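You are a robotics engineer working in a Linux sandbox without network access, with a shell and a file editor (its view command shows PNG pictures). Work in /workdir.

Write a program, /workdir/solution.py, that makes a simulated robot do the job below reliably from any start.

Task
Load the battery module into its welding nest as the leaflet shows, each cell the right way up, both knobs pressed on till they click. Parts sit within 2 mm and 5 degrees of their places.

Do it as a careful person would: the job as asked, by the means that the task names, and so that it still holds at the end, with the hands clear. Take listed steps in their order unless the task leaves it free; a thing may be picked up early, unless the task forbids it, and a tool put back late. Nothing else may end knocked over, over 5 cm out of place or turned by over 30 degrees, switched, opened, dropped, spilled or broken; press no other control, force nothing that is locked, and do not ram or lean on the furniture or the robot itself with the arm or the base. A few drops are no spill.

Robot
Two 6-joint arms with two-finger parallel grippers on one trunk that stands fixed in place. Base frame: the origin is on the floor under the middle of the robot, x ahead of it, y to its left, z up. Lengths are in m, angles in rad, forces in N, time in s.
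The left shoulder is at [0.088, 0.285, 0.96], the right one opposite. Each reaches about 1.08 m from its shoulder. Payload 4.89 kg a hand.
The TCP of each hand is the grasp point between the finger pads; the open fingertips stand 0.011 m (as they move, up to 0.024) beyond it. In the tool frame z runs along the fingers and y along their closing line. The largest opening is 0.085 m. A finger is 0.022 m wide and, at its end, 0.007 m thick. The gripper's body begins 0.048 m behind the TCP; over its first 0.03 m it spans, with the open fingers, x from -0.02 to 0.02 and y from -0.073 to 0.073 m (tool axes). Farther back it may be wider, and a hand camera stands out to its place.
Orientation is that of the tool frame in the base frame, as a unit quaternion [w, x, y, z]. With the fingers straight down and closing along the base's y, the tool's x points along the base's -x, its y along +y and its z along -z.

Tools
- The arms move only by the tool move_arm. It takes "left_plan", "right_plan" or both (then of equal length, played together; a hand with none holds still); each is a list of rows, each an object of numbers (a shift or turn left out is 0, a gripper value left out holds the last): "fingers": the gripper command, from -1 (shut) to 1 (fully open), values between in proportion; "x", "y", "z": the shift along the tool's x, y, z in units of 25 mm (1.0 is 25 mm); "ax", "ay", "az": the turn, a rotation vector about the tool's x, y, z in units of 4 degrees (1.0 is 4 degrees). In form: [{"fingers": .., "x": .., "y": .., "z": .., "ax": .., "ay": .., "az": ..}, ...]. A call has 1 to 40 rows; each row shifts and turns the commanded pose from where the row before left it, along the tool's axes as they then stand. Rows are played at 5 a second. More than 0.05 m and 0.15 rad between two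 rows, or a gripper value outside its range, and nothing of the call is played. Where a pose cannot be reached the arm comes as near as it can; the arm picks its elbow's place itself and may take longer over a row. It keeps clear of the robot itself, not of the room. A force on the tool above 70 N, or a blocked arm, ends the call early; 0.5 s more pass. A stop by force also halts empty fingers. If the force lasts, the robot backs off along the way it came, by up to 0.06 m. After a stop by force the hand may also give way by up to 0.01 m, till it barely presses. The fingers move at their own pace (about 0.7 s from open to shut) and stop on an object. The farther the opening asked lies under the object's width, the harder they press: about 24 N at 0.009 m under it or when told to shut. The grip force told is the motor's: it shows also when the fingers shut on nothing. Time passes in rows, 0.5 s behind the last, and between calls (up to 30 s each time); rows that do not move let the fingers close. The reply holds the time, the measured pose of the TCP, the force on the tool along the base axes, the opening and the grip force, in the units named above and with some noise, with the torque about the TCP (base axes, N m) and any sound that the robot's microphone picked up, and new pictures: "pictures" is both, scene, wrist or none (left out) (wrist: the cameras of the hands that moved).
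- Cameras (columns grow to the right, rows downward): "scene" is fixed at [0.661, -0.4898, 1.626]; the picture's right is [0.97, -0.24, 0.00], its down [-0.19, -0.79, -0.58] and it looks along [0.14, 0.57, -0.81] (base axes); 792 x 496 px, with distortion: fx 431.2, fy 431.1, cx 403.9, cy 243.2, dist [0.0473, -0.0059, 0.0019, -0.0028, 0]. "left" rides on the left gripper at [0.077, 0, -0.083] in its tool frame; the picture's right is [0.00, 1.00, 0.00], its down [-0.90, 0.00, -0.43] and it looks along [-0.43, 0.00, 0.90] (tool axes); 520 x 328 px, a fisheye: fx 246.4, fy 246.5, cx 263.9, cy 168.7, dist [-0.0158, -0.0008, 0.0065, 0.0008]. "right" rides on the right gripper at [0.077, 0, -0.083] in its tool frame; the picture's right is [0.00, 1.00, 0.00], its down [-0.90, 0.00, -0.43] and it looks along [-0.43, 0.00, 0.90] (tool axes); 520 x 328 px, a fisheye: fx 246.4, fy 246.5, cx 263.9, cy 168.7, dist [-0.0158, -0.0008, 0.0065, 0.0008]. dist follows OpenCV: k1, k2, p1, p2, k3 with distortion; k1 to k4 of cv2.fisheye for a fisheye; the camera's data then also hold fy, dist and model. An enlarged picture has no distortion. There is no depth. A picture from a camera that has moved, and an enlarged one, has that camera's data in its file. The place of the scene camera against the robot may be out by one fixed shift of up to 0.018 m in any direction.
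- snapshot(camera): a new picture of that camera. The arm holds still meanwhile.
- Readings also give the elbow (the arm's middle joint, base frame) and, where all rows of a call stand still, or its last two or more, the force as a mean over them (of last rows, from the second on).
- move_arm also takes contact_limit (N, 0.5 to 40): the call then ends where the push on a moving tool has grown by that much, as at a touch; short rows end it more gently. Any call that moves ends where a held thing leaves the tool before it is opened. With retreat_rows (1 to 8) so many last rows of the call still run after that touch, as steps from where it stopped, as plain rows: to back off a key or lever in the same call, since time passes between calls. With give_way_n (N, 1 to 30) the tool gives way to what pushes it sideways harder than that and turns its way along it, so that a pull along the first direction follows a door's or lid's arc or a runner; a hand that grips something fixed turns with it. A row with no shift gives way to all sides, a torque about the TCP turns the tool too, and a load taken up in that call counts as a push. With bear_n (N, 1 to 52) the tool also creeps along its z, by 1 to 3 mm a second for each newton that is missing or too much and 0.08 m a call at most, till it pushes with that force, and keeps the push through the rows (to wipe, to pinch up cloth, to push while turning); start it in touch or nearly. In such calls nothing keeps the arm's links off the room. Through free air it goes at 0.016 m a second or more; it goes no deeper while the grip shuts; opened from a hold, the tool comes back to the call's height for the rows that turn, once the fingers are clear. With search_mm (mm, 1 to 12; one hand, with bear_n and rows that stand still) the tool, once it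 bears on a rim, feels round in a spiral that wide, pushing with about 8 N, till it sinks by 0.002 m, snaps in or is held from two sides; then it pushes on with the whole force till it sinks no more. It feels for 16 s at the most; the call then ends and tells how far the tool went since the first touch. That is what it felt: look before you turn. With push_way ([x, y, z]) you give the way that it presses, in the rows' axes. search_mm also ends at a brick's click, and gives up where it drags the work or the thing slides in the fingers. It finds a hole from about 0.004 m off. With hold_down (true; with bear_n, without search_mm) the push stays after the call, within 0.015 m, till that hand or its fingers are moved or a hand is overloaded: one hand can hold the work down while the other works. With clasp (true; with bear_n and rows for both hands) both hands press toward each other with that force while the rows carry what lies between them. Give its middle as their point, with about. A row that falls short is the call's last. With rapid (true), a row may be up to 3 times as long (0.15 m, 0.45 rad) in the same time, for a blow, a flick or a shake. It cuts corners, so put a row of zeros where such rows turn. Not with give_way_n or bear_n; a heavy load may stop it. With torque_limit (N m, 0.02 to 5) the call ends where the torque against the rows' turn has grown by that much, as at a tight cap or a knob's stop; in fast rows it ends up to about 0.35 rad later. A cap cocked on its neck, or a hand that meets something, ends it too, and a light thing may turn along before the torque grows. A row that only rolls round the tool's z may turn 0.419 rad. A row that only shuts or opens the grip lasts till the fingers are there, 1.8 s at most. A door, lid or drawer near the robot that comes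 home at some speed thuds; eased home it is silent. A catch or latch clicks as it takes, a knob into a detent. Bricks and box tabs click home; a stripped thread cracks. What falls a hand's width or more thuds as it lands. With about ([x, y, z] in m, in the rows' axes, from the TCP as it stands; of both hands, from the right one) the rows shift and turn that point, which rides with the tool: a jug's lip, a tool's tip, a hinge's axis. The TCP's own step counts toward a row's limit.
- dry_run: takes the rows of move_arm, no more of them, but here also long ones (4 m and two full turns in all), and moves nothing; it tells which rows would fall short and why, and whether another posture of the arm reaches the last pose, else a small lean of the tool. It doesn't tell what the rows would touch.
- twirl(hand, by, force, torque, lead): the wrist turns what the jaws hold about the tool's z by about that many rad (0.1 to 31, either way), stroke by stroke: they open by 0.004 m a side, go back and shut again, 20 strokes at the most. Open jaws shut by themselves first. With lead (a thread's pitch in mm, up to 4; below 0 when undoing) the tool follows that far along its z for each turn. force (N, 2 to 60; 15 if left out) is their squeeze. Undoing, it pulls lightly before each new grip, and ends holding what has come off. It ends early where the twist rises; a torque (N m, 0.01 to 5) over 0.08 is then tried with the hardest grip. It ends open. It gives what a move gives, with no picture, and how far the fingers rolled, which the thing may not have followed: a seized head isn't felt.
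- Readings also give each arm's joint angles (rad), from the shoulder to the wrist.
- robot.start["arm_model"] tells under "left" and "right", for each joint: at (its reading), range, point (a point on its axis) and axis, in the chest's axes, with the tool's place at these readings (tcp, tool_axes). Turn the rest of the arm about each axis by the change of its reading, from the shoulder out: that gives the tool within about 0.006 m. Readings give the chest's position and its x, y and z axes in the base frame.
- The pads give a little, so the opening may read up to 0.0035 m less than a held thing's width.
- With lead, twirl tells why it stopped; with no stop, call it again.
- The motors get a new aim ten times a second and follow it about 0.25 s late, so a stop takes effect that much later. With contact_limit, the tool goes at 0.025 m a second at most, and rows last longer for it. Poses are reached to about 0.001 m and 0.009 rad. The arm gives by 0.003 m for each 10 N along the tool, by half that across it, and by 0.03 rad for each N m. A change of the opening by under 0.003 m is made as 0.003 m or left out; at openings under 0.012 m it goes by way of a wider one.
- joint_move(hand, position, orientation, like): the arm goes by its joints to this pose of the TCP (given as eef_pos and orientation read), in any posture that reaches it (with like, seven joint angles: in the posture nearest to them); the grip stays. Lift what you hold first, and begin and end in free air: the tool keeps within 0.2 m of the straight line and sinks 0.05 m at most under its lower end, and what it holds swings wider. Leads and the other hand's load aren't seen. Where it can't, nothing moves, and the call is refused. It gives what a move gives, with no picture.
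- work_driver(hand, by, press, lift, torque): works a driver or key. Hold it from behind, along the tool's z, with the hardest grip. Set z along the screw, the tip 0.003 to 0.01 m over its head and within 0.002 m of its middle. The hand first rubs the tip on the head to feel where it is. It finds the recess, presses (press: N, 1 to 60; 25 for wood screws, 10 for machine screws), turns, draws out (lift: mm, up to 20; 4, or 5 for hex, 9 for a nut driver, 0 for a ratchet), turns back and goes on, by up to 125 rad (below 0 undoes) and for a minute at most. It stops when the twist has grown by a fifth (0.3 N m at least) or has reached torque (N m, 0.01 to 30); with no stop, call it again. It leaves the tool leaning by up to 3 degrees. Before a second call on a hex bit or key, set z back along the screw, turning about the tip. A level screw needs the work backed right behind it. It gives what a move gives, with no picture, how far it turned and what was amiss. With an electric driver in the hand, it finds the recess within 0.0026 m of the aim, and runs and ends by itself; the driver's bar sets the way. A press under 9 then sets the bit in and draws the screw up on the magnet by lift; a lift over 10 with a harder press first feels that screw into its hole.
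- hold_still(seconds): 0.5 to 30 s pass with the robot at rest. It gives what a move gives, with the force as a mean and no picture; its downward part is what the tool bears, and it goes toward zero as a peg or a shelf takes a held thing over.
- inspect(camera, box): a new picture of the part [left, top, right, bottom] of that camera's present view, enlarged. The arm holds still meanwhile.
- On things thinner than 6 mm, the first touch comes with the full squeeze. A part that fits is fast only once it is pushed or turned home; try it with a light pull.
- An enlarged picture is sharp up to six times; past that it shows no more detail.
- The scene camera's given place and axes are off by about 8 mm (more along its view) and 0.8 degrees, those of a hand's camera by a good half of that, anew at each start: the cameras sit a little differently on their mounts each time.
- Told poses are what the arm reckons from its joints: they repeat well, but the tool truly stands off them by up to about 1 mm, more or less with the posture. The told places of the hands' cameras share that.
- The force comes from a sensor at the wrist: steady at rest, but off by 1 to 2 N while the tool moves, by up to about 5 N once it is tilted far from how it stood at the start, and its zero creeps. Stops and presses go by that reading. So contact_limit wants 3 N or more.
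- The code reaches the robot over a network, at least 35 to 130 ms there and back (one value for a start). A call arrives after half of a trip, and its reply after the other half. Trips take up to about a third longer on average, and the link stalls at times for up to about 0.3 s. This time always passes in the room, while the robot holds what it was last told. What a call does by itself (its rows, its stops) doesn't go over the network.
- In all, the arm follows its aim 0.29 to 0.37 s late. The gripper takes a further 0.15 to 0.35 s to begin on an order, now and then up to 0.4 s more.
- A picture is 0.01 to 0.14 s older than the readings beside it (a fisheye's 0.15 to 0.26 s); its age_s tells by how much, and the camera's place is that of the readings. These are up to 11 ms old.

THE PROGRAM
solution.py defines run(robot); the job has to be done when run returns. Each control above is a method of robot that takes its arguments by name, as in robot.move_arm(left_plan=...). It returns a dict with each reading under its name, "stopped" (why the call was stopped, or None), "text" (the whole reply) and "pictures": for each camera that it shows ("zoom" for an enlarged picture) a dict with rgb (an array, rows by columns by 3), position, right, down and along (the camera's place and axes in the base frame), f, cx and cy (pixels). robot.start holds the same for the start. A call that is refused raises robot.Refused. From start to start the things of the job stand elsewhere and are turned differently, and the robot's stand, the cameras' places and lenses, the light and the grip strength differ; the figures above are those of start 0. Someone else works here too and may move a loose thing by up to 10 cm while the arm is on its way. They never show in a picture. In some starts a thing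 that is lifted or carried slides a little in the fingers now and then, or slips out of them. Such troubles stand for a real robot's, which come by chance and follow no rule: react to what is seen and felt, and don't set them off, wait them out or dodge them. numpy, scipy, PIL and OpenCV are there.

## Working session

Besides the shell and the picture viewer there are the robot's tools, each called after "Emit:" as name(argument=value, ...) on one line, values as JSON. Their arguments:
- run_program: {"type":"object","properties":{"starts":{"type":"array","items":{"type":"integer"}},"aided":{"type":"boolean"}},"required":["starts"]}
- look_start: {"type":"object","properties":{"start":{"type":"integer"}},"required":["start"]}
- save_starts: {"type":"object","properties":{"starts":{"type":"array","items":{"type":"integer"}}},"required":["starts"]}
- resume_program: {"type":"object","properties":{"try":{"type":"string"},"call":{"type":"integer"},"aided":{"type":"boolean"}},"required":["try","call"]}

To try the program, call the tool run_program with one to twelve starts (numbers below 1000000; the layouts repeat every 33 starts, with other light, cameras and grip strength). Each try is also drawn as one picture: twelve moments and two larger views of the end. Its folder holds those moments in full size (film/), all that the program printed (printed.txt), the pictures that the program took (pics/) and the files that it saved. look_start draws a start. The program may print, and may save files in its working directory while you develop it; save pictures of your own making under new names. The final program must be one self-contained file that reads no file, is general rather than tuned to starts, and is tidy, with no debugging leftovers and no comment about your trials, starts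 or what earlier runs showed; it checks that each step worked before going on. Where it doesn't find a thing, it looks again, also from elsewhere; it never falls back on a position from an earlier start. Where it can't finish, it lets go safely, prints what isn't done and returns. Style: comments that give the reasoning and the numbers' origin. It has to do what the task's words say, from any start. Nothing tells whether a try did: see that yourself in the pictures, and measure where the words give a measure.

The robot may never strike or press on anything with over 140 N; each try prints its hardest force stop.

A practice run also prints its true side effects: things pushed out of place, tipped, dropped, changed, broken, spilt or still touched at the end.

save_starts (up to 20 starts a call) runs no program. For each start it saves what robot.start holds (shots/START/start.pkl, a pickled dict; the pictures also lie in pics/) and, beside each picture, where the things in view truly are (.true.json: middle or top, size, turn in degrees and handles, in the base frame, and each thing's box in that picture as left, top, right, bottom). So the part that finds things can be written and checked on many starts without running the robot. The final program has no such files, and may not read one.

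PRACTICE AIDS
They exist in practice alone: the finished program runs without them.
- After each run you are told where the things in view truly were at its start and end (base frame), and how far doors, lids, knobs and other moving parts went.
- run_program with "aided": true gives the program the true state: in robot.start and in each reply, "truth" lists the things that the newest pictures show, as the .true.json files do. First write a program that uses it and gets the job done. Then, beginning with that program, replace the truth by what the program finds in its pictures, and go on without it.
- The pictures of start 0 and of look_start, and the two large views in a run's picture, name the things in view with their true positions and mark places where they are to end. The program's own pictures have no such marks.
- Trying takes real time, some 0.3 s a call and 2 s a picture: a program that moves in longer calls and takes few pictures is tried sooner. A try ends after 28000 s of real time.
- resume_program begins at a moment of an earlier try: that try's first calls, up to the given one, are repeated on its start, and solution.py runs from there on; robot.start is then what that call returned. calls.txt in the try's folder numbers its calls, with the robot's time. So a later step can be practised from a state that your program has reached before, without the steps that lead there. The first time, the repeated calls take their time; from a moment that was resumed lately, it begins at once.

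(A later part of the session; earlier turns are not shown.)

```bash
cd /workdir; cat dev/e_finding.py
```

```text
# ----------------------------------------------------------------------------------------------
# Finding things: a colour pattern on a chart of the table proposes places, the edges confirm them.
# ----------------------------------------------------------------------------------------------

GRID = 2 * MM
CHART_X, CHART_Y = np.arange(0.5, 1.22, GRID), np.arange(-0.74, 0.74, GRID)   # as far as the arms reach


def tints(colours):
    """How surely (0 to 1) each colour is one of the job's. Shares of the sum don't mind shadows."""
    r, g, b = np.moveaxis(colours / (colours.sum(axis=-1, keepdims=True) + 0.1), -1, 0)
    red = ramp(r + b - 2 * g, 0.18, 0.32) * ramp(r - b, 0.1, 0.2)
    return {"red": red, "warm": ramp(r - b, 0.1, 0.22) * (1 - red), "green": ramp(2 * g - r - b, 0.12, 0.28),
            "blue": ramp(b - r, 0.12, 0.24), "dark": ramp(colours.max(axis=-1), 0.58, 0.42),
            "black": ramp(colours.max(axis=-1), 0.34, 0.2)}


def evidence(picture, tint):
    if tint == "shade":   # darker than its surroundings: holes, and the shadow line at the foot of a grey thing
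        grey = picture.image.max(axis=2)
        return ramp(1 - grey / (cv2.GaussianBlur(grey, (0, 0), 7) + 0.02), 0.02, 0.2)
    return tints(picture.image)[tint]


def chart(pictures, tint, level, screens=()):
    """A tint at one height over the table (rows y, columns x), and where it was seen at all."""
    x, y = np.meshgrid(np.float32(CHART_X), np.float32(CHART_Y))
    total, weight = np.zeros((2,) + x.shape, np.float32)
    plane = np.array([[GRID, 0, CHART_X[0]], [0, GRID, CHART_Y[0]], [0, 0, level], [0, 0, 1]])
    for p in pictures:
        H = np.array([[p.focal, 0, p.centre[0]], [0, p.focal, p.centre[1]], [0, 0, 1]]) @ (inv(p.T) @ plane)[:3]
        free, shown = (cv2.warpPerspective(image, H, x.shape[::-1], flags=cv2.INTER_LINEAR | cv2.WARP_INVERSE_MAP)
                       for image in (p.free(screens, level), cv2.blur(evidence(p, tint), (3, 3))))
        slant = ((x - p.eye[0]) ** 2 + (y - p.eye[1]) ** 2) / (p.eye[2] - level) ** 2
        w = free / (0.3 + slant) ** 2   # steep views weigh most
        total += w * shown
        weight += w
    return total / (weight + 1e-3), weight > 0.1


def table_top(pictures):
    """Which of the chart is table, and where its front edge is: the floor around it is dark."""
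    floor = chart(pictures, "dark", TABLE)[0]
    columns = (floor[np.abs(CHART_Y) < 0.3].mean(axis=0) > 0.45) & (CHART_X < 0.7)
    front = CHART_X[columns].max(initial=CHART_X[0]) + GRID
    rows = floor[:, (CHART_X > front) & (CHART_X < front + 0.35)].mean(axis=1) > 0.7
    return np.outer(~rows, CHART_X > front), front


def spot(x, y):
    return block(x, y, (-50, 50))


def dot(x, y, radius):
    return drum(x, y, radius, (-50, 50))


def distance(points, solids):
    return np.min([solid.distance(points) for solid in solids] + [np.ones(len(points))], axis=0)


def overlaps(shape, T, solids):
    """Whether the upper half of a thing would lie inside other things (the foot of a cell may: in the tray)."""
    body = shape.solids[0].at(T)
    points = body.grown(-min(3 * MM, body.half.min() / 2)).skin(8 * MM)
    return (distance(points[points[:, 2] >= body.T[2, 3] - 1e-6], solids) < 0).mean() > 0.12


def confirm(shape, guess, pictures, spread, screens, tries=4):
    """The better fit of those in the two pictures that show the place best."""
    points = apply(guess, shape.edges[:, :3])
    merit = np.array([p.visible(points, screens).mean() ** 2 / np.linalg.norm(p.eye - guess[:3, 3]) for p in pictures])
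    return max((search(shape, guess, [pictures[i]], spread, 5.5 * MM, screens, tries)
                for i in np.argsort(-merit)[:2] if merit[i] >= 0.3 * merit.max()), key=lambda f: f.merit)


class Pattern:
    """How a thing that rests in one way looks from above: spots of a tint, with a rim that lacks it."""

    def __init__(self, shape, tint, level, spots, turns, rest=np.eye(4), spread=(4, 1, 0.3, 4), tries=4):
        self.shape, self.tint, self.level, self.spots = shape, tint, TABLE + level * MM, spots
        self.turns, self.rest, self.spread, self.tries = np.asarray(turns) * DEG, rest, doubt(*spread), tries
        self.size = int(max(np.linalg.norm(s.T[:2, 3]) + np.linalg.norm(s.half[:2]) for s in spots) / GRID) + 4

    def template(self, yaw):
        x, y = np.meshgrid(*[np.arange(-self.size, self.size + 1) * GRID] * 2)
        points = apply(spin(EZ, -yaw), np.c_[x.ravel(), y.ravel(), 0 * x.ravel()])
        d = distance(points, self.spots).reshape(x.shape) / GRID
        on = np.clip(0.5 - d, 0, 1)
        rim = np.clip(3.5 - d, 0, 1) - on
        return np.float32(on / on.sum() - rim / rim.sum())

    def proposals(self, pictures, screens, table):
        """Poses where the pattern shows, the clearest first."""
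        shown, seen = chart(pictures, self.tint, self.level, screens)
        # What is wider than 80 mm both ways is the floor or other furniture, not a part.
        wide = cv2.morphologyEx(np.maximum(shown, ~seen), cv2.MORPH_OPEN, np.ones((41, 41), np.uint8))
        shown = np.maximum(shown - wide, 0) * table
        scores = np.array([cv2.filter2D(shown, -1, self.template(a), borderType=cv2.BORDER_CONSTANT) for a in self.turns])
        best, which = scores.max(axis=0), scores.argmax(axis=0)
        while best.max() > 0.15:
            row, column = np.unravel_index(best.argmax(), best.shape)
            yield flat(CHART_X[column], CHART_Y[row], TABLE, self.turns[which[row, column]]) @ self.rest
            cv2.circle(best, (int(column), int(row)), self.size // 2 + 1, 0, -1)

    def find(self, pictures, known, wanted, table):
        """The best fits, up to so many, that overlap neither each other nor the known solids."""
        found, fits = [], []
        for guess in itertools.islice(self.proposals(pictures, known, table), wanted + 5):
            fits.append(confirm(self.shape, guess, pictures, self.spread, known, self.tries))
            found, taken = [], list(known)
            for fit in sorted(fits, key=lambda f: -f.merit):
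                if len(found) < wanted and fit.score > 0.55 and fit.merit > 0.4 and not overlaps(self.shape, fit.T, taken):
                    found.append(fit)
                    taken += self.shape.at(fit.T)
            if sum(f.merit > 0.72 for f in found) == wanted:
                break
        return found


HALF_TURN, FACING_ROBOT = np.arange(-180, 0, 4), np.arange(-130, -49, 2)
LONG_PART = [spot((-92, 92), (-28, 28))]
LEANING = (7, 6, 8, 4)   # long parts lie on the table, on the 10 mm rails, or aslant on both
# Large things come first: what they cover is no longer taken for something small of the same colour.
PATTERNS = [
    Pattern(NEST, "red", 15, [spot((x - 10, x + 10), (-7, 7)) for x in COLUMNS[::2]], FACING_ROBOT,
            shift(0, 39 * MM, NEST_THICKNESS)),
    Pattern(LEAFLET, "red", 18, [spot((x - 7, x + 7), (-5, 5)) for x in (-37.4, 0, 37.4)], FACING_ROBOT,
            shift(-100 * MM, -8 * MM, 3 * MM) @ spin(EX, 60.5 * DEG), (5, 3, 2, 3)),
    Pattern(PLATE, "green", 12, LONG_PART, HALF_TURN, shift(z=8 * MM), LEANING, 16),
    Pattern(UPPER, "warm", 20, LONG_PART, HALF_TURN, shift(z=8 * MM), LEANING, 16),
    Pattern(LOWER, "dark", 24, LONG_PART, HALF_TURN, shift(z=6 * MM), LEANING, 50),
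    Pattern(MASK, "shade", 20, [dot(x, y, 4) for x, y in POCKETS + [(x, 0) for x in POSTS]], HALF_TURN, spread=(5, 4, 3, 5)),
    Pattern(CELL, "red", 67, [dot(0, 0, 11)], [0], spread=(5, 1, 1, 1)),
    Pattern(BRIDGE, "warm", 2, [spot((-24, 24), (-24, 24))], np.arange(0, 90, 6)),
    Pattern(TERMINAL, "warm", 2, [spot((-11, 11), (-24, 24))], np.arange(0, 180, 6)),
    Pattern(KNOB, "black", 14, [dot(0, 0, 11.5)], [0], spread=(5, 1, 1, 1)),
]
# The tray and the rails are screwed down with the nest, so they are looked for beside it.
BESIDE_NEST = {TRAY: flat(-0.275, 0.02, -NEST_THICKNESS), RAILS: flat(0.27, -0.005, -NEST_THICKNESS, np.pi / 2)}
NUMBERS = {CELL: 10, BRIDGE: 2, KNOB: 2}   # of all else there is one


def clarity(shape, T, pictures, screens):
    """How clearly the pictures show the shape's faint edges (walls, ridge) where this pose puts them."""
    edges = shape.edges[shape.edges[:, 15] == 3]
    points, across = apply(T, edges[:, :3]), edges[:, 6:9] @ T[:3, :3].T
    contrasts = []
    for picture in pictures:
        seen = picture.visible(points, screens)
        if seen.mean() > 0.5:
            u = picture.pixels(points[seen])
            normal = unit(picture.pixels(points[seen] + 1e-4 * across[seen]) - u)
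            profile = picture.sample(u[:, None] + np.linspace(-2, 2, 5)[None, :, None] * normal[:, None])
            change = np.linalg.norm(profile.max(axis=1) - profile.min(axis=1), axis=1)
            contrasts.append(np.median(change / profile.sum(axis=2).mean(axis=1)))
    return np.mean(contrasts) if contrasts else 0.0


def overhang(shape, T, pictures, screens):
    """Whether copper shows (+) or not (-) where this pose has the terminal's tab stand out past its foot."""
    foot, tab = shape.at(T)
    points = Solid(tab.T, np.maximum(tab.half - 1.5 * MM, 0)).skin(2 * MM)
    total = 0.0
    for picture in pictures:
        beyond = picture.eye + 1.5 * (points - picture.eye)
        seen = picture.visible(points, screens) & ~foot.grown(np.array([1.2, 1.2, 0]) * MM).hides(picture.eye, beyond)
        if seen.any():
            total += (tints(picture.colours(points[seen]))["warm"] - 0.5).sum() / len(points)
    return total


def which_way(fit, pictures, screens):
    """The fit's pose or its twin, and by what margin the pictures prefer it."""
    shape, picture = fit.shape, fit.sets[0].picture
    if shape.twin is None:
        return fit.T, np.inf
    poses = [fit.T, Fit(shape, fit.T @ shape.twin, [picture], doubt(2, 0.3, 0.3, 2), 2 * MM, screens).T]
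    scores = [(overhang if shape is TERMINAL else clarity)(shape, T, pictures, screens) for T in poses]
    return poses[np.argmax(scores)], abs(scores[0] - scores[1])


class Thing:
    def __init__(self, shape, T, state):
        self.shape, self.T = shape, T
        self.state = state   # fixed, loose, held or placed
        self.certainty = np.inf   # how clearly it was seen which way round it lies

    @property
    def solids(self):
        return self.shape.at(self.T)


class Bench:
    """All that is known to be on the table."""

    def __init__(self):
        self.things, self.front = [], CHART_X[0]

    def of(self, shape, *states):
        return [t for t in self.things if t.shape is shape and (not states or t.state in states)]

    @property
    def nest(self):
        return self.of(NEST)[0].T

    def solids(self, *but):
        return [solid for t in self.things if t.state != "held" and t not in but for solid in t.solids]

    def missing(self, shape):
        return NUMBERS.get(shape, 1) - len(self.of(shape))

    def take_stock(self, pictures):
        """Finds all loose things anew, and the fixtures that aren't known yet."""
        table, self.front = table_top(pictures)
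        self.things = [t for t in self.things if t.state != "loose"]
        for pattern in PATTERNS:
            shape, known = pattern.shape, self.solids()
            if shape is CELL and self.of(NEST):   # the long parts that cover the rails are known by now
                self.find_beside_nest(pictures)
                known = self.solids()
            for fit in pattern.find(pictures, known, self.missing(shape), table) if self.missing(shape) else ():
                thing = Thing(shape, fit.T, "fixed" if shape in (NEST, LEAFLET) else "loose")
                thing.T, thing.certainty = which_way(fit, pictures, known)
                self.things.append(thing)
                note("found", shape.name, where(thing.T), "score %.2f merit %.2f sure %.2f" % (fit.score, fit.merit, thing.certainty))   # DEV

    def find_beside_nest(self, pictures):
        for shape, place in BESIDE_NEST.items():
            if self.missing(shape):
                fit = confirm(shape, self.nest @ place, pictures, doubt(4, 0.5, 0.1, 1), self.solids())
                if fit.score > 0.4:
                    self.things.append(Thing(shape, fit.T, "fixed"))
                    note("found", shape.name, where(fit.T), "score %.2f merit %.2f" % (fit.score, fit.merit))   # DEV
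```

```bash
cd /workdir; cat dev/f_arm.py dev/g_plan.py
```

```text
# ----------------------------------------------------------------------------------------------
# One arm: moving, gripping and looking.
# ----------------------------------------------------------------------------------------------

class Mishap(Exception):
    """A step didn't go as planned; the job takes a new look and tries again."""


class Impasse(Exception):
    """No way is left to go on."""


WIDE_OPEN = 85 * MM
# Where the hand's camera is said to sit. The true place is measured at the start (Arm.calibrate).
CAMERA = pose((0.077, 0, -0.083), np.c_[EY, (-0.903, 0, -0.4297), (-0.4297, 0, 0.903)])


def straight(A, B, step=0.04):
    """Poses from A (left out) to B, at most so far apart and within a row's turn."""
    d = offset(A, B)
    n = int(max(np.linalg.norm(d[:3]) / step, np.linalg.norm(d[3:]) / 0.13)) + 1
    return [nudge(A, d * (i + 1) / n) for i in range(n)]


class Arm:
    def __init__(self, robot, name):
        self.robot, self.name = robot, name
        self.model = Kinematics(robot.start["arm_model"][name], robot.start["chest position"])
        self.side = 1 if name == "left" else -1
        view = robot.start["pictures"][name]
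        self.focal, self.centre, self.size = view["f"], np.array([view["cx"], view["cy"]]), view["rgb"].shape[1::-1]
        self.mount, self.white = CAMERA, None
        self.load = self.grip = None   # the thing in the hand, and how it is held
        self.read(robot.start)
        self.aim = self.T   # the commanded pose, from which the next rows count

    def read(self, reply):
        w, x, y, z = reply[self.name + "_orientation"]
        self.T = pose(reply[self.name + "_eef_pos"], Rotation.from_quat([x, y, z, w]).as_matrix())
        self.force = np.array(reply[self.name + "_contact_force"])
        self.width, self.text = reply[self.name + "_grip_width"], reply["text"]
        self.reply = reply   # DEV

    @property
    def joints(self):
        return self.model.joints(self.aim, slack=0.5)

    def play(self, poses, opening=None, rest=0, **limits):
        """Moves through the poses, one a row. Returns why it stopped early, or None."""
        rows = []
        for T in poses:
            step = offset(self.aim, T) / np.repeat([0.025, 4 * DEG], 3)
            rows.append(dict(zip(("x", "y", "z", "ax", "ay", "az"), step.tolist())))
            self.aim = T
        rows += [{} for _ in range(rest)]
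        if opening is not None:
            rows[0]["fingers"] = float(np.clip(2 * opening / WIDE_OPEN - 1, -1, 1))
        for part in np.array_split(np.arange(len(rows)), -(-len(rows) // 40)):
            reply = self.robot.move_arm(**{self.name + "_plan": [rows[i] for i in part]}, **limits)
            self.read(reply)
            note_move(self, len(part), limits)   # DEV
            if reply["stopped"]:
                self.aim = self.T
                return reply["stopped"]
        return None

    def move(self, poses, opening=None, rest=0):
        """A move that should meet nothing."""
        stopped = self.play(poses, opening, rest)
        if stopped:
            raise Mishap(stopped)

    def feel(self, poses, force):
        """A slow move that ends at a touch. Returns whether it did."""
        return bool(self.play(poses, rest=1, contact_limit=force))

    def fingers(self, opening):
        self.play([], opening, rest=1)

    def look(self, points):
        """An enlarged picture of the part of the view that holds these points."""
        X = apply(inv(self.T @ self.mount), points)
        u = self.centre + self.focal * unit(X[:, :2]) * np.arctan2(np.hypot(X[:, 0], X[:, 1]), X[:, 2])[:, None]
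        # Beyond 200 px from the middle the fisheye darkens; a box under 90 px shows no more detail.
        low, high = np.maximum(self.centre - 200, 0), np.minimum(self.centre + 200, self.size)
        a, b = np.clip(u.min(axis=0) - 6, low, high), np.clip(u.max(axis=0) + 6, low, high)
        half = np.minimum(max((b - a).max() / 2, 45), (high - low) / 2)
        middle = np.clip((a + b) / 2, low + half, high - half)
        reply = self.robot.inspect(camera=self.name, box=[int(v) for v in np.r_[middle - half, middle + half]])
        hand = finger_solids(self.width) + linkage_solids(self.width) + PALM
        screens = [solid.at(self.T).grown(1.2 * MM) for solid in hand]
        picture = Picture(reply["pictures"]["zoom"], self.T, self.mount, screens, self.white)
        note_picture(self, picture, reply)   # DEV
        return picture

    def look_at_fingers(self):
        picture = self.look(apply(self.T, [(x, y, z) for x in (-0.012, 0.012) for y in (-0.052, 0.052) for z in (-0.03, 0.016)]))
        picture.tool, picture.screens = np.eye(4), []
        return picture

    def calibrate(self, pictures):
        """The camera's true place on the hand, from where it sees the open pads. It may be 14 mm out."""
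        pads, spread = make_pads(self.width), doubt(8, 8, 1.5, 1.5)
        starts = [CAMERA @ shift(x * MM, y * MM, z * MM) @ inv(CAMERA) @ PADS_AXES
                  for x in (-5, 0, 5) for y in (-3, 3) for z in (-12, -6, 0, 6, 12)]
        fit = max((Fit(pads, PADS_AXES, pictures, spread, start=start) for start in starts), key=lambda f: f.score)
        note_fit("pads", fit, PADS_AXES)   # DEV
        if fit.score < 0.65:
            raise Mishap(f"the {self.name} camera doesn't show the fingers clearly")
        self.mount = PADS_AXES @ inv(fit.T) @ CAMERA


# ----------------------------------------------------------------------------------------------
# Planning: how to grip a thing, how the arm stands for it, and which way it travels.
# ----------------------------------------------------------------------------------------------

HOVER = TABLE + 0.088   # hand and load travel at least this high: 18 mm over a standing cell
CELL_OVER = shift(z=CELL_LENGTH) @ spin(EX, np.pi)   # turns a cell end for end


class Grip:
    """How the hand sits on a part: G is the tool's pose in the part's axes."""

    def __init__(self, G, width, play, cost=0.0):
        self.G, self.width, self.cost = G, width, cost
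        # Orders under 12 mm go by way of a wider opening, which there may be no room for.
        self.opening, self.release = (max(width + extra, 12.5 * MM) for extra in (2 * play, 6.5 * MM))

    def slipped(self, G):
        return Grip(G, self.width, (self.opening - self.width) / 2)


def grip_from_above(x, y, low, heading, pitch, width, play, cost=0.0, axes=np.eye(4)):
    """The pads meet over (x, y), with the fingertips' lowest corner at the height low (mm, degrees)."""
    G = pointing_down(heading * DEG, pitch * DEG)
    sine, cosine = abs(np.sin(pitch * DEG)), np.cos(pitch * DEG)
    tip = np.r_[(x, y) + 6 * G[:2, 2], low + max(8 * sine, 11 * sine - 3 * cosine)] * MM
    G[:3, 3] = tip - fingertip(width * MM) * G[:3, 2]
    return Grip(axes @ G, width * MM, play * MM, cost + (pitch / 25) ** 2)


PITCHES = (0, 10, -10, 20, -20, 30, 40)   # leaning the hand adds reach, and lifts the camera over a post


def grips_across(lows, headings=(0,)):
    """A long part is held across its 56 mm, as near its middle as posts and neighbours allow."""
    return [grip_from_above(x, 0, low, heading, pitch, 56, play, (x / 35) ** 2 + extra + (play < 6))
            for x in range(-50, 51, 10) for low, extra in lows for heading in headings for pitch in PITCHES
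            for play in (6, 3.5)]


def grips_on_end(length, depth, diameter, axes=np.eye(4)):
    return [grip_from_above(0, 0, length - depth, 0, pitch, diameter, play, play < 6, axes)
            for pitch in PITCHES for play in (6, 3.5)]


GRIPS = {
    # On the rails the fingers can reach past the plate's 4 mm; on the table they must stop short.
    PLATE: grips_across([(-2.5, 0), (0.9, 0.6), (1.8, 2)]),
    LOWER: grips_across([(4, 0), (10, 1)]),
    UPPER: grips_across([(1.5, 0), (4, 1)], (0, 180)),
    MASK: grips_across([(8, 0), (13, 1)]),
    # A cell is held by its last 13 mm: then it is 6 mm into its pocket with the fingers above its neighbours.
    CELL: grips_on_end(70, 13, 21) + grips_on_end(70, 13, 21, CELL_OVER),
    KNOB: grips_on_end(22.5, 18, 22) + grips_on_end(22.5, 12, 22),
    BRIDGE: [grip_from_above(0, y, 4, 90, pitch, 7, 5, abs(y) / 10) for y in (0, -10, 10) for pitch in PITCHES],
    # The tab will stand 12 mm from a post, so the fingers take it near one end.
    TERMINAL: [grip_from_above(10.5, side * y, 4, heading, pitch, 1.2, 5, (y - 10) / 3)
               for y in (11, 13, 15, 17) for side in (-1, 1) for heading in (90, -90) for pitch in PITCHES],
}
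# Only for bringing a lower frame nearer that lies out of reach.
BY_A_SLEEVE = [grip_from_above(80, 0, 33, heading, pitch, 19, 7, 3) for heading in range(0, 360, 20) for pitch in PITCHES]


@functools.lru_cache
def hand_points(opening_mm):
    """Points on the hand, each with the distance it should keep; the less exact the model, the larger."""
    opening = opening_mm * MM
    groups = ((finger_solids(opening), 4, 0.7), (linkage_solids(opening) + PALM, 8, 2), (HOUSINGS, 12, 6))
    skins = [np.vstack([solid.skin(spacing * MM) for solid in solids]) for solids, spacing, _ in groups]
    return np.vstack(skins), np.concatenate([np.full(len(s), g[2] * MM) for s, g in zip(skins, groups)])


def link_points(arm, q):
    """Middles of balls of 65 mm radius that hold the forearm and the wrist."""
    elbow, first, second, third, tool = arm.model.links(q)
    return np.vstack([np.linspace(elbow, first, 6), second, third, third + 0.05 * tool[:3, 2]])


def body_solids(arm, T, q):
    balls = [Solid(pose(p), (0.065,) * 3, True) for p in link_points(arm, q)]
    return balls + [solid.at(T) for solid in finger_solids(arm.width) + linkage_solids(arm.width) + PALM + HOUSINGS]


def room(points, margins, solids, enough=0.015):
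    """The least distance, beyond their margins, from the points to the solids."""
    low, high = (points - margins[:, None]).min(axis=0) - enough, (points + margins[:, None]).max(axis=0) + enough
    least = enough
    for solid in solids:
        reach = np.abs(solid.T[:3, :3]) @ solid.half
        if (solid.T[:3, 3] + reach > low).all() and (solid.T[:3, 3] - reach < high).all():
            least = min(least, (solid.distance(points) - margins).min())
    return least


def hand_room(arm, T, q, opening, solids):
    points, margins = hand_points(round(opening / MM))
    points, links = apply(T, points), link_points(arm, q)
    if (points[:, 2] - margins).min() < TABLE:
        return -1.0
    return min(room(points, margins, solids), room(links, np.full(len(links), 0.065), solids))


def strain(q, near):
    """How awkward a posture is: a stretched elbow, a wrist near its ends, a long way from the posture near."""
    return (2 * ramp(q[2], 0.8, 0.42) + ramp(abs(q[5]), 2.5, 2.95) + ramp(abs(q[4] - np.pi / 2), 0.9, 1.3)
            + 0.12 * np.abs(q - near).sum())


def postures(arm, shape, grip, T, near):
    """The ways in which the arm can have this grip on a part at T: (cost, pose of the part, joints), best first."""
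    found = [(T @ turned, arm.model.joints(T @ turned @ grip.G)) for turned in shape.turns]
    return sorted(((strain(q, near), P, q) for P, q in found if q is not None), key=lambda item: item[0])


def upward(T):
    """The part's own axis that is nearest to upright."""
    axis = np.abs(T[2, :3]).argmax()
    return T[:3, axis] * np.sign(T[2, axis])


class Stance:
    """A hand at a part that rests at T. It comes and goes along up, and lets go gap above the part's rest."""

    def __init__(self, arm, grip, T, cost, gap, up, rise):
        self.arm, self.grip, self.T, self.cost, self.gap, self.up, self.rise = arm, grip, T, cost, gap, up, rise

    def tool(self, height=0.0):
        return pose(self.up * height) @ self.T @ self.grip.G


def stance(arm, shape, grip, T, solids, opening, gaps=(0.0,), clear=HOVER, limit=np.inf):
    """The best stance for a grip, from which the part can rise to the height clear; None if none is below limit."""
    best, near = None, arm.joints
    if (T @ grip.G)[2, 2] > -0.6:
        return None
    up = upward(T) if tilt_of(T) > 2 * DEG else EZ
    rise = (clear - shape.skin(T, 1)[:, 2].min()) / up[2]
    for cost, P, q in postures(arm, shape, grip, T, near):
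        if cost >= limit:
            break
        if arm.model.joints(pose(up * rise) @ P @ grip.G) is None:
            continue
        for gap in gaps:
            tool = pose(up * gap) @ P @ grip.G
            free = hand_room(arm, tool, q, opening, solids)
            if free > 0 and hand_room(arm, tool, q, grip.width, solids[:0]) > 0:
                total = cost + 1.5 * (1 - free / 0.006).clip(0) ** 2 + gap / 0.012
                if total < limit:
                    best, limit = Stance(arm, grip, P, total, gap, up, rise), total
                break
    return best


def sweep(arm, A, B):
    """Poses from A to B with all joints turning evenly, or None if one is out of reach."""
    a, b = arm.model.joints(A, slack=0.5), arm.model.joints(B, slack=0.05)
    if a is None or b is None:
        return None
    for n in itertools.count(1):
        poses = [arm.model.forward(a + (b - a) * i / n) for i in range(n + 1)]
        steps = np.array([offset(P, Q) for P, Q in zip(poses, poses[1:])])
        if np.linalg.norm(steps[:, :3], axis=1).max() < 0.045 and np.linalg.norm(steps[:, 3:], axis=1).max() < 0.14:
            return poses[1:-1] + [B]


def route(arm, goal, solids):
    """Poses that take hand and load to the goal clear of everything: directly, else higher or nearer the robot."""
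    points, margins = hand_points(round(arm.width / MM))
    if arm.load:
        skin = arm.load.shape.skin(inv(arm.grip.G))
        points, margins = np.vstack([points, skin]), np.r_[margins, np.zeros(len(skin))]
    lowest = lambda T: apply(T, points)[:, 2].min()

    def free(T):
        q = arm.model.joints(T, slack=0.15)
        if q is None:
            return -1.0
        links = link_points(arm, q)
        return min(room(apply(T, points), margins, solids), room(links, np.full(len(links), 0.065), solids),
                   lowest(T) - HOVER + 0.02)

    start = arm.aim
    for back, height in itertools.product((0, 0.08, 0.2), (0, 0.89, 0.96, 1.05)):
        A, B = (shift(-back, 0, max(height - lowest(T), 0)) @ T for T in (start, goal))
        across = sweep(arm, A, B)
        if across is None:
            continue
        # The arm lags by 0.3 s and cuts corners, hence 12 mm of room and a pause at each corner.
        out, in_ = ([] if apart(P, Q) < MM else straight(P, Q) for P, Q in ((start, A), (B, goal)))
        between = [nudge(P, offset(P, Q) / 2) for P, Q in zip([A] + across, across)]
        if (all(free(T) > 0.012 for T in across[:-1] + between)
                and all(free(T) > min(0.012, free(end) - 2 * MM) for leg, end in ((out, start), (in_, goal)) for T in leg)):
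            return out + out[-1:] + across + across[-1:] * bool(in_) + in_
    return None
```

```bash
cd /workdir; cat dev/off.py dev/t8.py dev/t11.py dev/ex_base.py; cat dev/t14.py dev/t15.py dev/t16.py; ls runs shots | head -60
```

```text
# offline helpers
import pickle, glob, sys
for f in ['a_geom','b_shape','c_parts','d_vision','e_finding','f_arm','g_plan']: exec(open(f'/workdir/dev/{f}.py').read())
from PIL import Image
np.set_printoptions(precision=2,suppress=True,linewidth=160)
def told_pose(data):
    u, _, v = np.linalg.svd(np.c_[data["right"], data["down"], data["along"]])
    return pose(data["position"], u @ v)


a_=25.45*DEG
MOUNT=pose([0.077,0,-0.083],np.array([[0,1,0],[-np.cos(a_),0,-np.sin(a_)],[-np.sin(a_),0,np.cos(a_)]]).T)
def load(path,C=None):
    d=pickle.load(open(path,'rb')); tool=d['tool']; p=Picture(d,tool,MOUNT if C is None else C); p.d=d; p.name=path; return p
def ortho(p,T,xr,yr,res):
    xs=np.arange(xr[0],xr[1],res)*MM; ys=np.arange(yr[1],yr[0],-res)*MM
    X,Y=np.meshgrid(xs,ys); P=np.stack([X,Y,0*X],-1)
    im=np.clip(p.sample(p.project(apply(inv(p.T)@T,P)))*200,0,255).astype(np.uint8)
    return im
def grid(im,xr,yr,res,step=10):
    im=im.copy()
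    for x in range(int(np.ceil(xr[0]/step))*step,xr[1],step):
        for y in range(int(np.ceil(yr[0]/step))*step,yr[1],step):
            cv2.circle(im,(int(round((x-xr[0])/res)),int(round((yr[1]-y)/res))),2 if x==0 or y==0 else 1,(255,255,0) if x%50==0 or y==0 else (0,0,255),-1)
    return im
def overlay(p,items,scale=1,screens=()):
    im=np.clip(p.image**0.7*200,0,255).astype(np.uint8)
    im=cv2.resize(im,None,fx=scale,fy=scale,interpolation=cv2.INTER_CUBIC) if scale!=1 else im.copy()
    for shape,T in items:
        m=Matches(p,shape,T,0.7*MM,screens)
        if not m.count: continue
        u=p.project(apply(inv(p.T)@T,m.point)); ok=m.found&(np.abs(m.miss(T))<0.3*MM+0.5*m.pixel)
        for a,o in zip(u,ok): cv2.circle(im,tuple(int(round(v*16)) for v in (a+0.5)*scale-0.5),18,(0,255,0) if o else (255,0,255),-1,cv2.LINE_AA,4)
    return im
def show(ims,cols,out='/workdir/view/a.png'):
    h=max(i.shape[0] for i in ims);w=max(i.shape[1] for i in ims)
    W=np.zeros((h*((len(ims)+cols-1)//cols),w*cols,3),np.uint8)
    for k,i in enumerate(ims): W[(k//cols)*h:(k//cols)*h+i.shape[0],(k%cols)*w:(k%cols)*w+i.shape[1]]=i
    Image.fromarray(W).save(out)
from scipy.optimize import least_squares
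def bundle(groups,C,dims,free,reaches,freeC=True,verbose=True):
    """groups: list of dict(make,T,pics,spread[,tool]); dims: dict; free: names"""
    for r in reaches:
        r*=MM
        for g in groups:
            for p in g['pics']: p.mount=C
            g.setdefault('T0',g['T'])
            sh=g['make'](dims); g['sets']=[m for m in (Matches(p,sh,g['T'],r,(),r<3*MM) for p in g['pics']) if m.count]
            for m in g['sets']:
                eye=apply(inv(g['T']),m.picture.eye); P=sh.seen_from(eye)[0]
                idx=[np.argmin(np.linalg.norm(P-q,axis=1)) for q in m.point]; m.dP=[]
                for k in free:
                    d2=dict(dims); d2[k]+=1e-4; P2=g['make'](d2).seen_from(eye)[0]
                    m.dP.append((P2[idx]-P[idx])/1e-4 if P2.shape==P.shape else 0*m.point)
        for it in range(3):
            n=6+6*len(groups)+len(free); H=np.zeros((n,n)); b=np.zeros(n)
            H[:6,:6]=np.diag(1/doubt(10,10,2,2)**2)*(1 if freeC else 1e10)
            H[n-len(free):,n-len(free):]+=np.eye(len(free))/2**2
            for i,g in enumerate(groups):
                s=slice(6+6*i,12+6*i); H[s,s]+=np.diag(1/g['spread']**2); b[s]+=offset(g['T0'],g['T'])/g['spread']**2
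                for m in g['sets']:
                    e=m.miss(g['T']); Jo,Jc=m.slopes(g['T']); J=np.zeros((m.count,n)); J[:,:6]=Jc; J[:,s]=Jo
                    for k in range(len(free)): J[:,n-len(free)+k]=(Jo[:,:3]*m.dP[k]).sum(1)
                    w=m.weights(e,r); H+=J.T@(J*w[:,None]); b+=J.T@(w*e)
            x=-np.linalg.solve(H,b); C=nudge(C,x[:6])
            for i,g in enumerate(groups):
                g['T']=nudge(g['T'],x[6+6*i:12+6*i])
                for p in g['pics']: p.mount=C
                for m in g['sets']:
                    for k in range(len(free)): m.point=m.point+m.dP[k]*x[n-len(free)+k]
            for k,f in enumerate(free): dims[f]+=x[n-len(free)+k]
    if verbose:
        o=offset(MOUNT,C); sd=np.sqrt(np.diag(np.linalg.inv(H))); print('C',o[:3]/MM,o[3:]/DEG)
        for g in groups:
            print(g['make'](dims).name,g['T'][:3,3]/MM,'yaw %.2f tilt %.2f'%(yaw_of(g['T'])/DEG,tilt_of(g['T'])/DEG),' '.join('%.2f/%.2f'%((m.found&(abs(m.miss(g['T']))<0.4*MM)).mean(),np.median(abs(m.miss(g['T'])[m.found]))/MM) for m in g['sets']))
        print({k:(round(float(dims[k]),2),round(float(sd[n-len(free)+i]),2)) for i,k in enumerate(free)})
    return C
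NOTES=[]
def note(*a): NOTES.append(' '.join(map(str,a)))
def where(T): return '(%.1f %.1f %.1f) yaw %.1f tilt %.1f'%(*(T[:3,3]/MM),yaw_of(T)/DEG,tilt_of(T)/DEG)
exec(open('/workdir/dev/off.py').read())
import json
M=pickle.load(open('/workdir/dev/mounts9.pkl','rb'))
def pics(s):
    out=[]
    for f in sorted(glob.glob(f'/workdir/runs/009_start{s}/sv_*.pkl')):
        h='left' if 'left' in f else 'right'
        p=load(f,M[s,h]); p.screens=[x.at(p.tool).grown(3*MM) for x in finger_solids(0.085)+linkage_solids(0.085)+PALM]; out.append(p)
    return out
def mosaic(P,z,res=2*MM):
    X,Y=np.meshgrid(np.arange(1.25,0.5,-res),np.arange(0.7,-0.7,-res),indexing='ij'); G=np.stack([X,Y,0*X+z],-1)
    S=np.zeros(G.shape);W=np.zeros(G.shape[:2])
    for p in P:
        v=p.visible(G.reshape(-1,3)).reshape(X.shape)
        c=p.sample(p.lens.project(apply(inv(p.T),G)))
        w=v*np.exp(-(np.linalg.norm(G[...,:2]-p.eye[:2],axis=-1)/0.1)**2*1.5)
        S+=c*w[...,None];W+=w
    return np.clip(S/np.maximum(W,1e-30)[...,None]*200,0,255).astype(np.uint8)
if __name__=='__main__':
    show([mosaic(pics(s),0.75) for s in (2,6,10,15,20,29)],2)
exec(open('/workdir/dev/t8.py').read().replace("if __name__","if 0 and __name__"))
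import time
for s in map(int,sys.argv[1:]):
    P=pics(s); truth=json.load(open(f'/workdir/shots/{s}/pics/000_scene.true.json')); truth=truth.get('things',truth)
    b=Bench(); t=time.time(); NOTES.clear(); b.take_stock(P); print('start',s,'front',b.front,'%.1fs'%(time.time()-t),'missing',[p.shape.name for p in PATTERNS if b.missing(p.shape)])
    for th,n in zip(b.things,NOTES):
        c=[x for x in truth if x['name']==th.shape.name]; top=max(x.T[2,3]+x.half[2] for x in th.shape.solids); mid=apply(th.T,[0,0,top/2])
        e=min(c,key=lambda x:np.linalg.norm(mid-x['centre'])) if c else None
        if th.shape in (LOWER,TERMINAL,TRAY,RAILS): print('  ',n,'' if not e else 'd%.1f yaw %d tilt %d'%(np.linalg.norm(mid-e['centre'])/MM,e['yaw'],e['tilt']))
        elif e and np.linalg.norm(mid-e['centre'])>0.003: print('  ??',n,e['centre'])
    pickle.dump([(t.shape.name,t.T,t.state) for t in b.things],open(f'/workdir/dev/things{s}.pkl','wb'))
import pickle, time, builtins
from PIL import Image
T0=time.time(); LOG=open('log.txt','w')
def log(*a): builtins.print('%.1f'%(time.time()-T0),*a,file=LOG,flush=True)
a_=np.arctan2(0.4297,0.903)
MOUNT=pose([0.077,0,-0.083],np.array([[0,1,0],[-np.cos(a_),0,-np.sin(a_)],[-np.sin(a_),0,np.cos(a_)]]).T)
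class A:
    def __init__(s,robot,h):
        s.r=robot; s.h=h; s.k=Kinematics(robot.start['arm_model'][h],robot.start['chest position']); s.read(robot.start); s.aim=s.T.copy()
    def read(s,r):
        q=r[s.h+'_orientation']; s.T=pose(r[s.h+'_eef_pos'],Rotation.from_quat(q[1:]+q[:1]).as_matrix()); s.last=r; s.w=r[s.h+'_grip_width']
    def play(s,poses,f=None,rest=2,**kw):
        rows=[];P=s.aim
        for T in poses:
            o=offset(P,T);P=T; rows.append(dict(zip(['x','y','z','ax','ay','az'],map(float,np.r_[o[:3]/0.025,o[3:]/(4*DEG)]))))
        rows+=[{} for _ in range(rest)]
        if f is not None: rows[0]['fingers']=float(np.clip(2*f/0.085-1,-1,1))
        s.aim=P
        for i in range(0,len(rows),40):
            s.read(s.r.move_arm(**{s.h+'_plan':rows[i:i+40]},**kw))
            if s.last['stopped']: s.aim=s.T.copy(); break
        o=offset(P,s.T); r=s.last
        log(s.h,r['t'],'at',s.T[:3,3],'err',(o[:3]*1e3).round(1),(o[3:]/DEG).round(2),'F',r[s.h+'_contact_force'],r[s.h+'_wrist_torque'],'w',s.w,r[s.h+'_finger_force'],r['stopped'],r.get('sound',''))
        return r
    def swing(s,T,f=None):
        q0=s.k.joints(s.aim,0.3); q1=s.k.joints(T)
        if q1 is None: log('unreachable',T[:3,3]); return False
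        n=1
        while True:
            P=[s.k.forward(q0+(q1-q0)*i/n) for i in range(n+1)]
            o=np.array([offset(a,b) for a,b in zip(P,P[1:])])
            if np.linalg.norm(o[:,:3],axis=1).max()<0.045 and np.linalg.norm(o[:,3:],axis=1).max()<0.14: break
            n+=1
        s.play(P[1:],f); return True
    def line(s,T,step=0.02,f=None,rest=2,**kw):
        o=offset(s.aim,T); n=max(1,int(np.ceil(max(np.linalg.norm(o[:3])/step,np.linalg.norm(o[3:])/0.12))))
        return s.play([nudge(s.aim,o*(i+1)/n) for i in range(n)],f,rest,**kw)
    def view(s,P,dist,heading,pitch,off=-12):
        R=pointing_down(heading*DEG,pitch*DEG); a=(25.45+off)*DEG
        c=np.array(P)-dist*(R[:3,:3]@[-np.sin(a),0,np.cos(a)])
        R[:3,3]=c-R[:3,:3]@MOUNT[:3,3]
        if R[2,3]<0.89 and P[0]>0.78: log('too low',R[:3,3]); return False
        return s.swing(R)
    def save(s,r,key,name):
        p=dict(r['pictures'][key]); p['tool']=s.T; p['w']=s.w; p['hand']=s.h
        pickle.dump(p,open(name+'.pkl','wb')); Image.fromarray(p['rgb']).save(name+'.png')
    def snap(s,name): s.save(s.r.snapshot(camera=s.h),s.h,name)
    def zoom(s,P,rad,name):
        d=apply(inv(s.T@MOUNT),P); r=np.hypot(d[0],d[1]); u=np.array([263.9,168.7])+246.4*np.arctan2(r,d[2])*d[:2]/r
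        w=246.4*np.arctan(rad/np.linalg.norm(d))
        s.save(s.r.inspect(camera=s.h,box=[int(max(0,u[0]-w)),int(max(0,u[1]-w)),int(min(520,u[0]+w)),int(min(328,u[1]+w))]),'zoom',name)
exec(open('/workdir/dev/t13.py').read().split("def leaf")[0])
def leaf(d):
    s=Shape('leaflet'); k=d['k']
    def put(o,c,**kw): s.edge((o[0]*k+[d['x'],d['y']],o[1]),0,c,paint=True)
    put(rectangle((-110,110),(0,97),2,7),DARK)
    for x in COLUMNS: put(rectangle((x-10.3,x+10.3),(0.2,16.5),1.5,3.5),PLAIN)
    s.edge((np.c_[np.linspace(-200,200,60),np.zeros(60)],np.tile([0,-1.],(60,1))),0,LIGHT,paint=True)
    s.edge((np.c_[np.full(20,210),np.linspace(5,100,20)],np.tile([1,0.],(20,1))),0,PLAIN,paint=True)
    return s
ims=[]
for s in (2,6,10,15,20,29):
    P=pics(s); pat=PATTERNS[1]
    F=[f for f in (pat.confirm(g,P,[]) for g in itertools.islice(pat.proposals(P,[]),5)) if f and abs(f.T[0,3]-1)<.1]
    f=max(F,key=lambda f:f.score); p=f.sets[0].picture
    Q=[q for q in P if 'right' in q.name and q.name[-5] in '13']
    d=dict(k=0.7045,x=99,y=13); g=[dict(make=leaf,T=f.T,pics=Q,spread=doubt(15,15,4,4))]
    bundle(g,p.mount,d,[],[6,4,3,2],freeC=False,verbose=False)
    bundle(g,p.mount,d,['x','y','k'],[5,4,3,2,1.5,1,1],freeC=False); print(d['k'])
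    ims+=[overlay(q,[(leaf(d),g[0]['T'])],0.75) for q in Q]
show(ims,4)
exec(open('/workdir/dev/t13.py').read().split("def leaf")[0])
import time
ims=[]
pat=[p for p in PATTERNS if p.shape is LOWER][0]
for s in (2,6,10,15,20,29):
    P=pics(s); truth=json.load(open(f'/workdir/shots/{s}/pics/000_scene.true.json')); truth=truth.get('things',truth); e=[x for x in truth if 'lower' in x['name']][0]
    g=next(pat.proposals(P,[],0.586)); points=apply(g,LOWER.edges[:,:3])
    merit=[p.visible(points).mean()**2/np.linalg.norm(p.eye-g[:3,3]) for p in P]; order=np.argsort(merit)[::-1]
    print(s,where(g),e['centre'],e['yaw'],e['tilt'],np.round(np.sort(merit)[::-1][:3],2))
    for i in order[:2]:
        R=[]; t=time.time()
        for a in (-10,0,10):
            for b in (-5,0,5):
                st=g@shift(z=0.02)@spin(EX,a*DEG)@spin(EY,b*DEG)@shift(z=-0.02)
                f=Fit(LOWER,g,[P[i]],doubt(6,8,10,5),8*MM,start=st); R.append(f)
        f=max(R,key=lambda f:f.score); print('   ',np.round([f.score for f in R],2),where(f.T),'d%.1f'%(np.linalg.norm(apply(f.T,[0,0,0.029])-e['centre'])/MM),'%.2fs'%(time.time()-t))
        ims.append(crop(P[i],LOWER,f.T))
show(ims,4)
exec(open('/workdir/dev/t13.py').read().split("def leaf")[0])
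import time
def lower(d,var=0):
    s=Shape('lower'); s.solids=[block((-92,92),(-28,28),(0,17))]+[drum(x,0,9.5,(0,58)) for x in POSTS]
    s.edge(OUTLINE,20,DARK); s.edge(OUTLINE,0,DARK,face=-1)
    for x,y in POCKETS: s.edge(circle(x,y,d['r'],14),d['z'],LIGHT,hole=True,paint=True)
    for x in POSTS:
        s.rod(x,0,9.5,(36,56),DARK); s.edge(circle(x,0,9.5),58,DARK); s.edge(circle(x,0,d['rs'],14),d['zs'],LIGHT,hole=True,paint=True)
    return s
D='/workdir/runs/008_start1/'; F=pickle.load(open('/workdir/dev/fit1.pkl','rb')); C=MOUNT@F[0]; T=F[2][3]
P=[load(f,C) for f in sorted(glob.glob(D+'lower?.pkl'))]
d=dict(r=10.9,z=18.7,rs=5.3,zs=57.8); g=[dict(make=lower,T=T,pics=P,spread=doubt(5,3,3,2))]
bundle(g,C,d,list(d),[2,1.5,1,1,.7,.7],freeC=False)
show([overlay(p,[(lower(d),g[0]['T'])]) for p in P],3)
runs:
002_start1
004_start1
005_start1
006_start1
007_start1
008_start1
009_start10
009_start15
009_start2
009_start20
009_start29
009_start6

shots:
0
1
10
11
12
13
14
15
16
17
18
19
2
20
21
22
23
24
25
26
27
28
29
3
30
31
32
4
5
6
7
8
9
```

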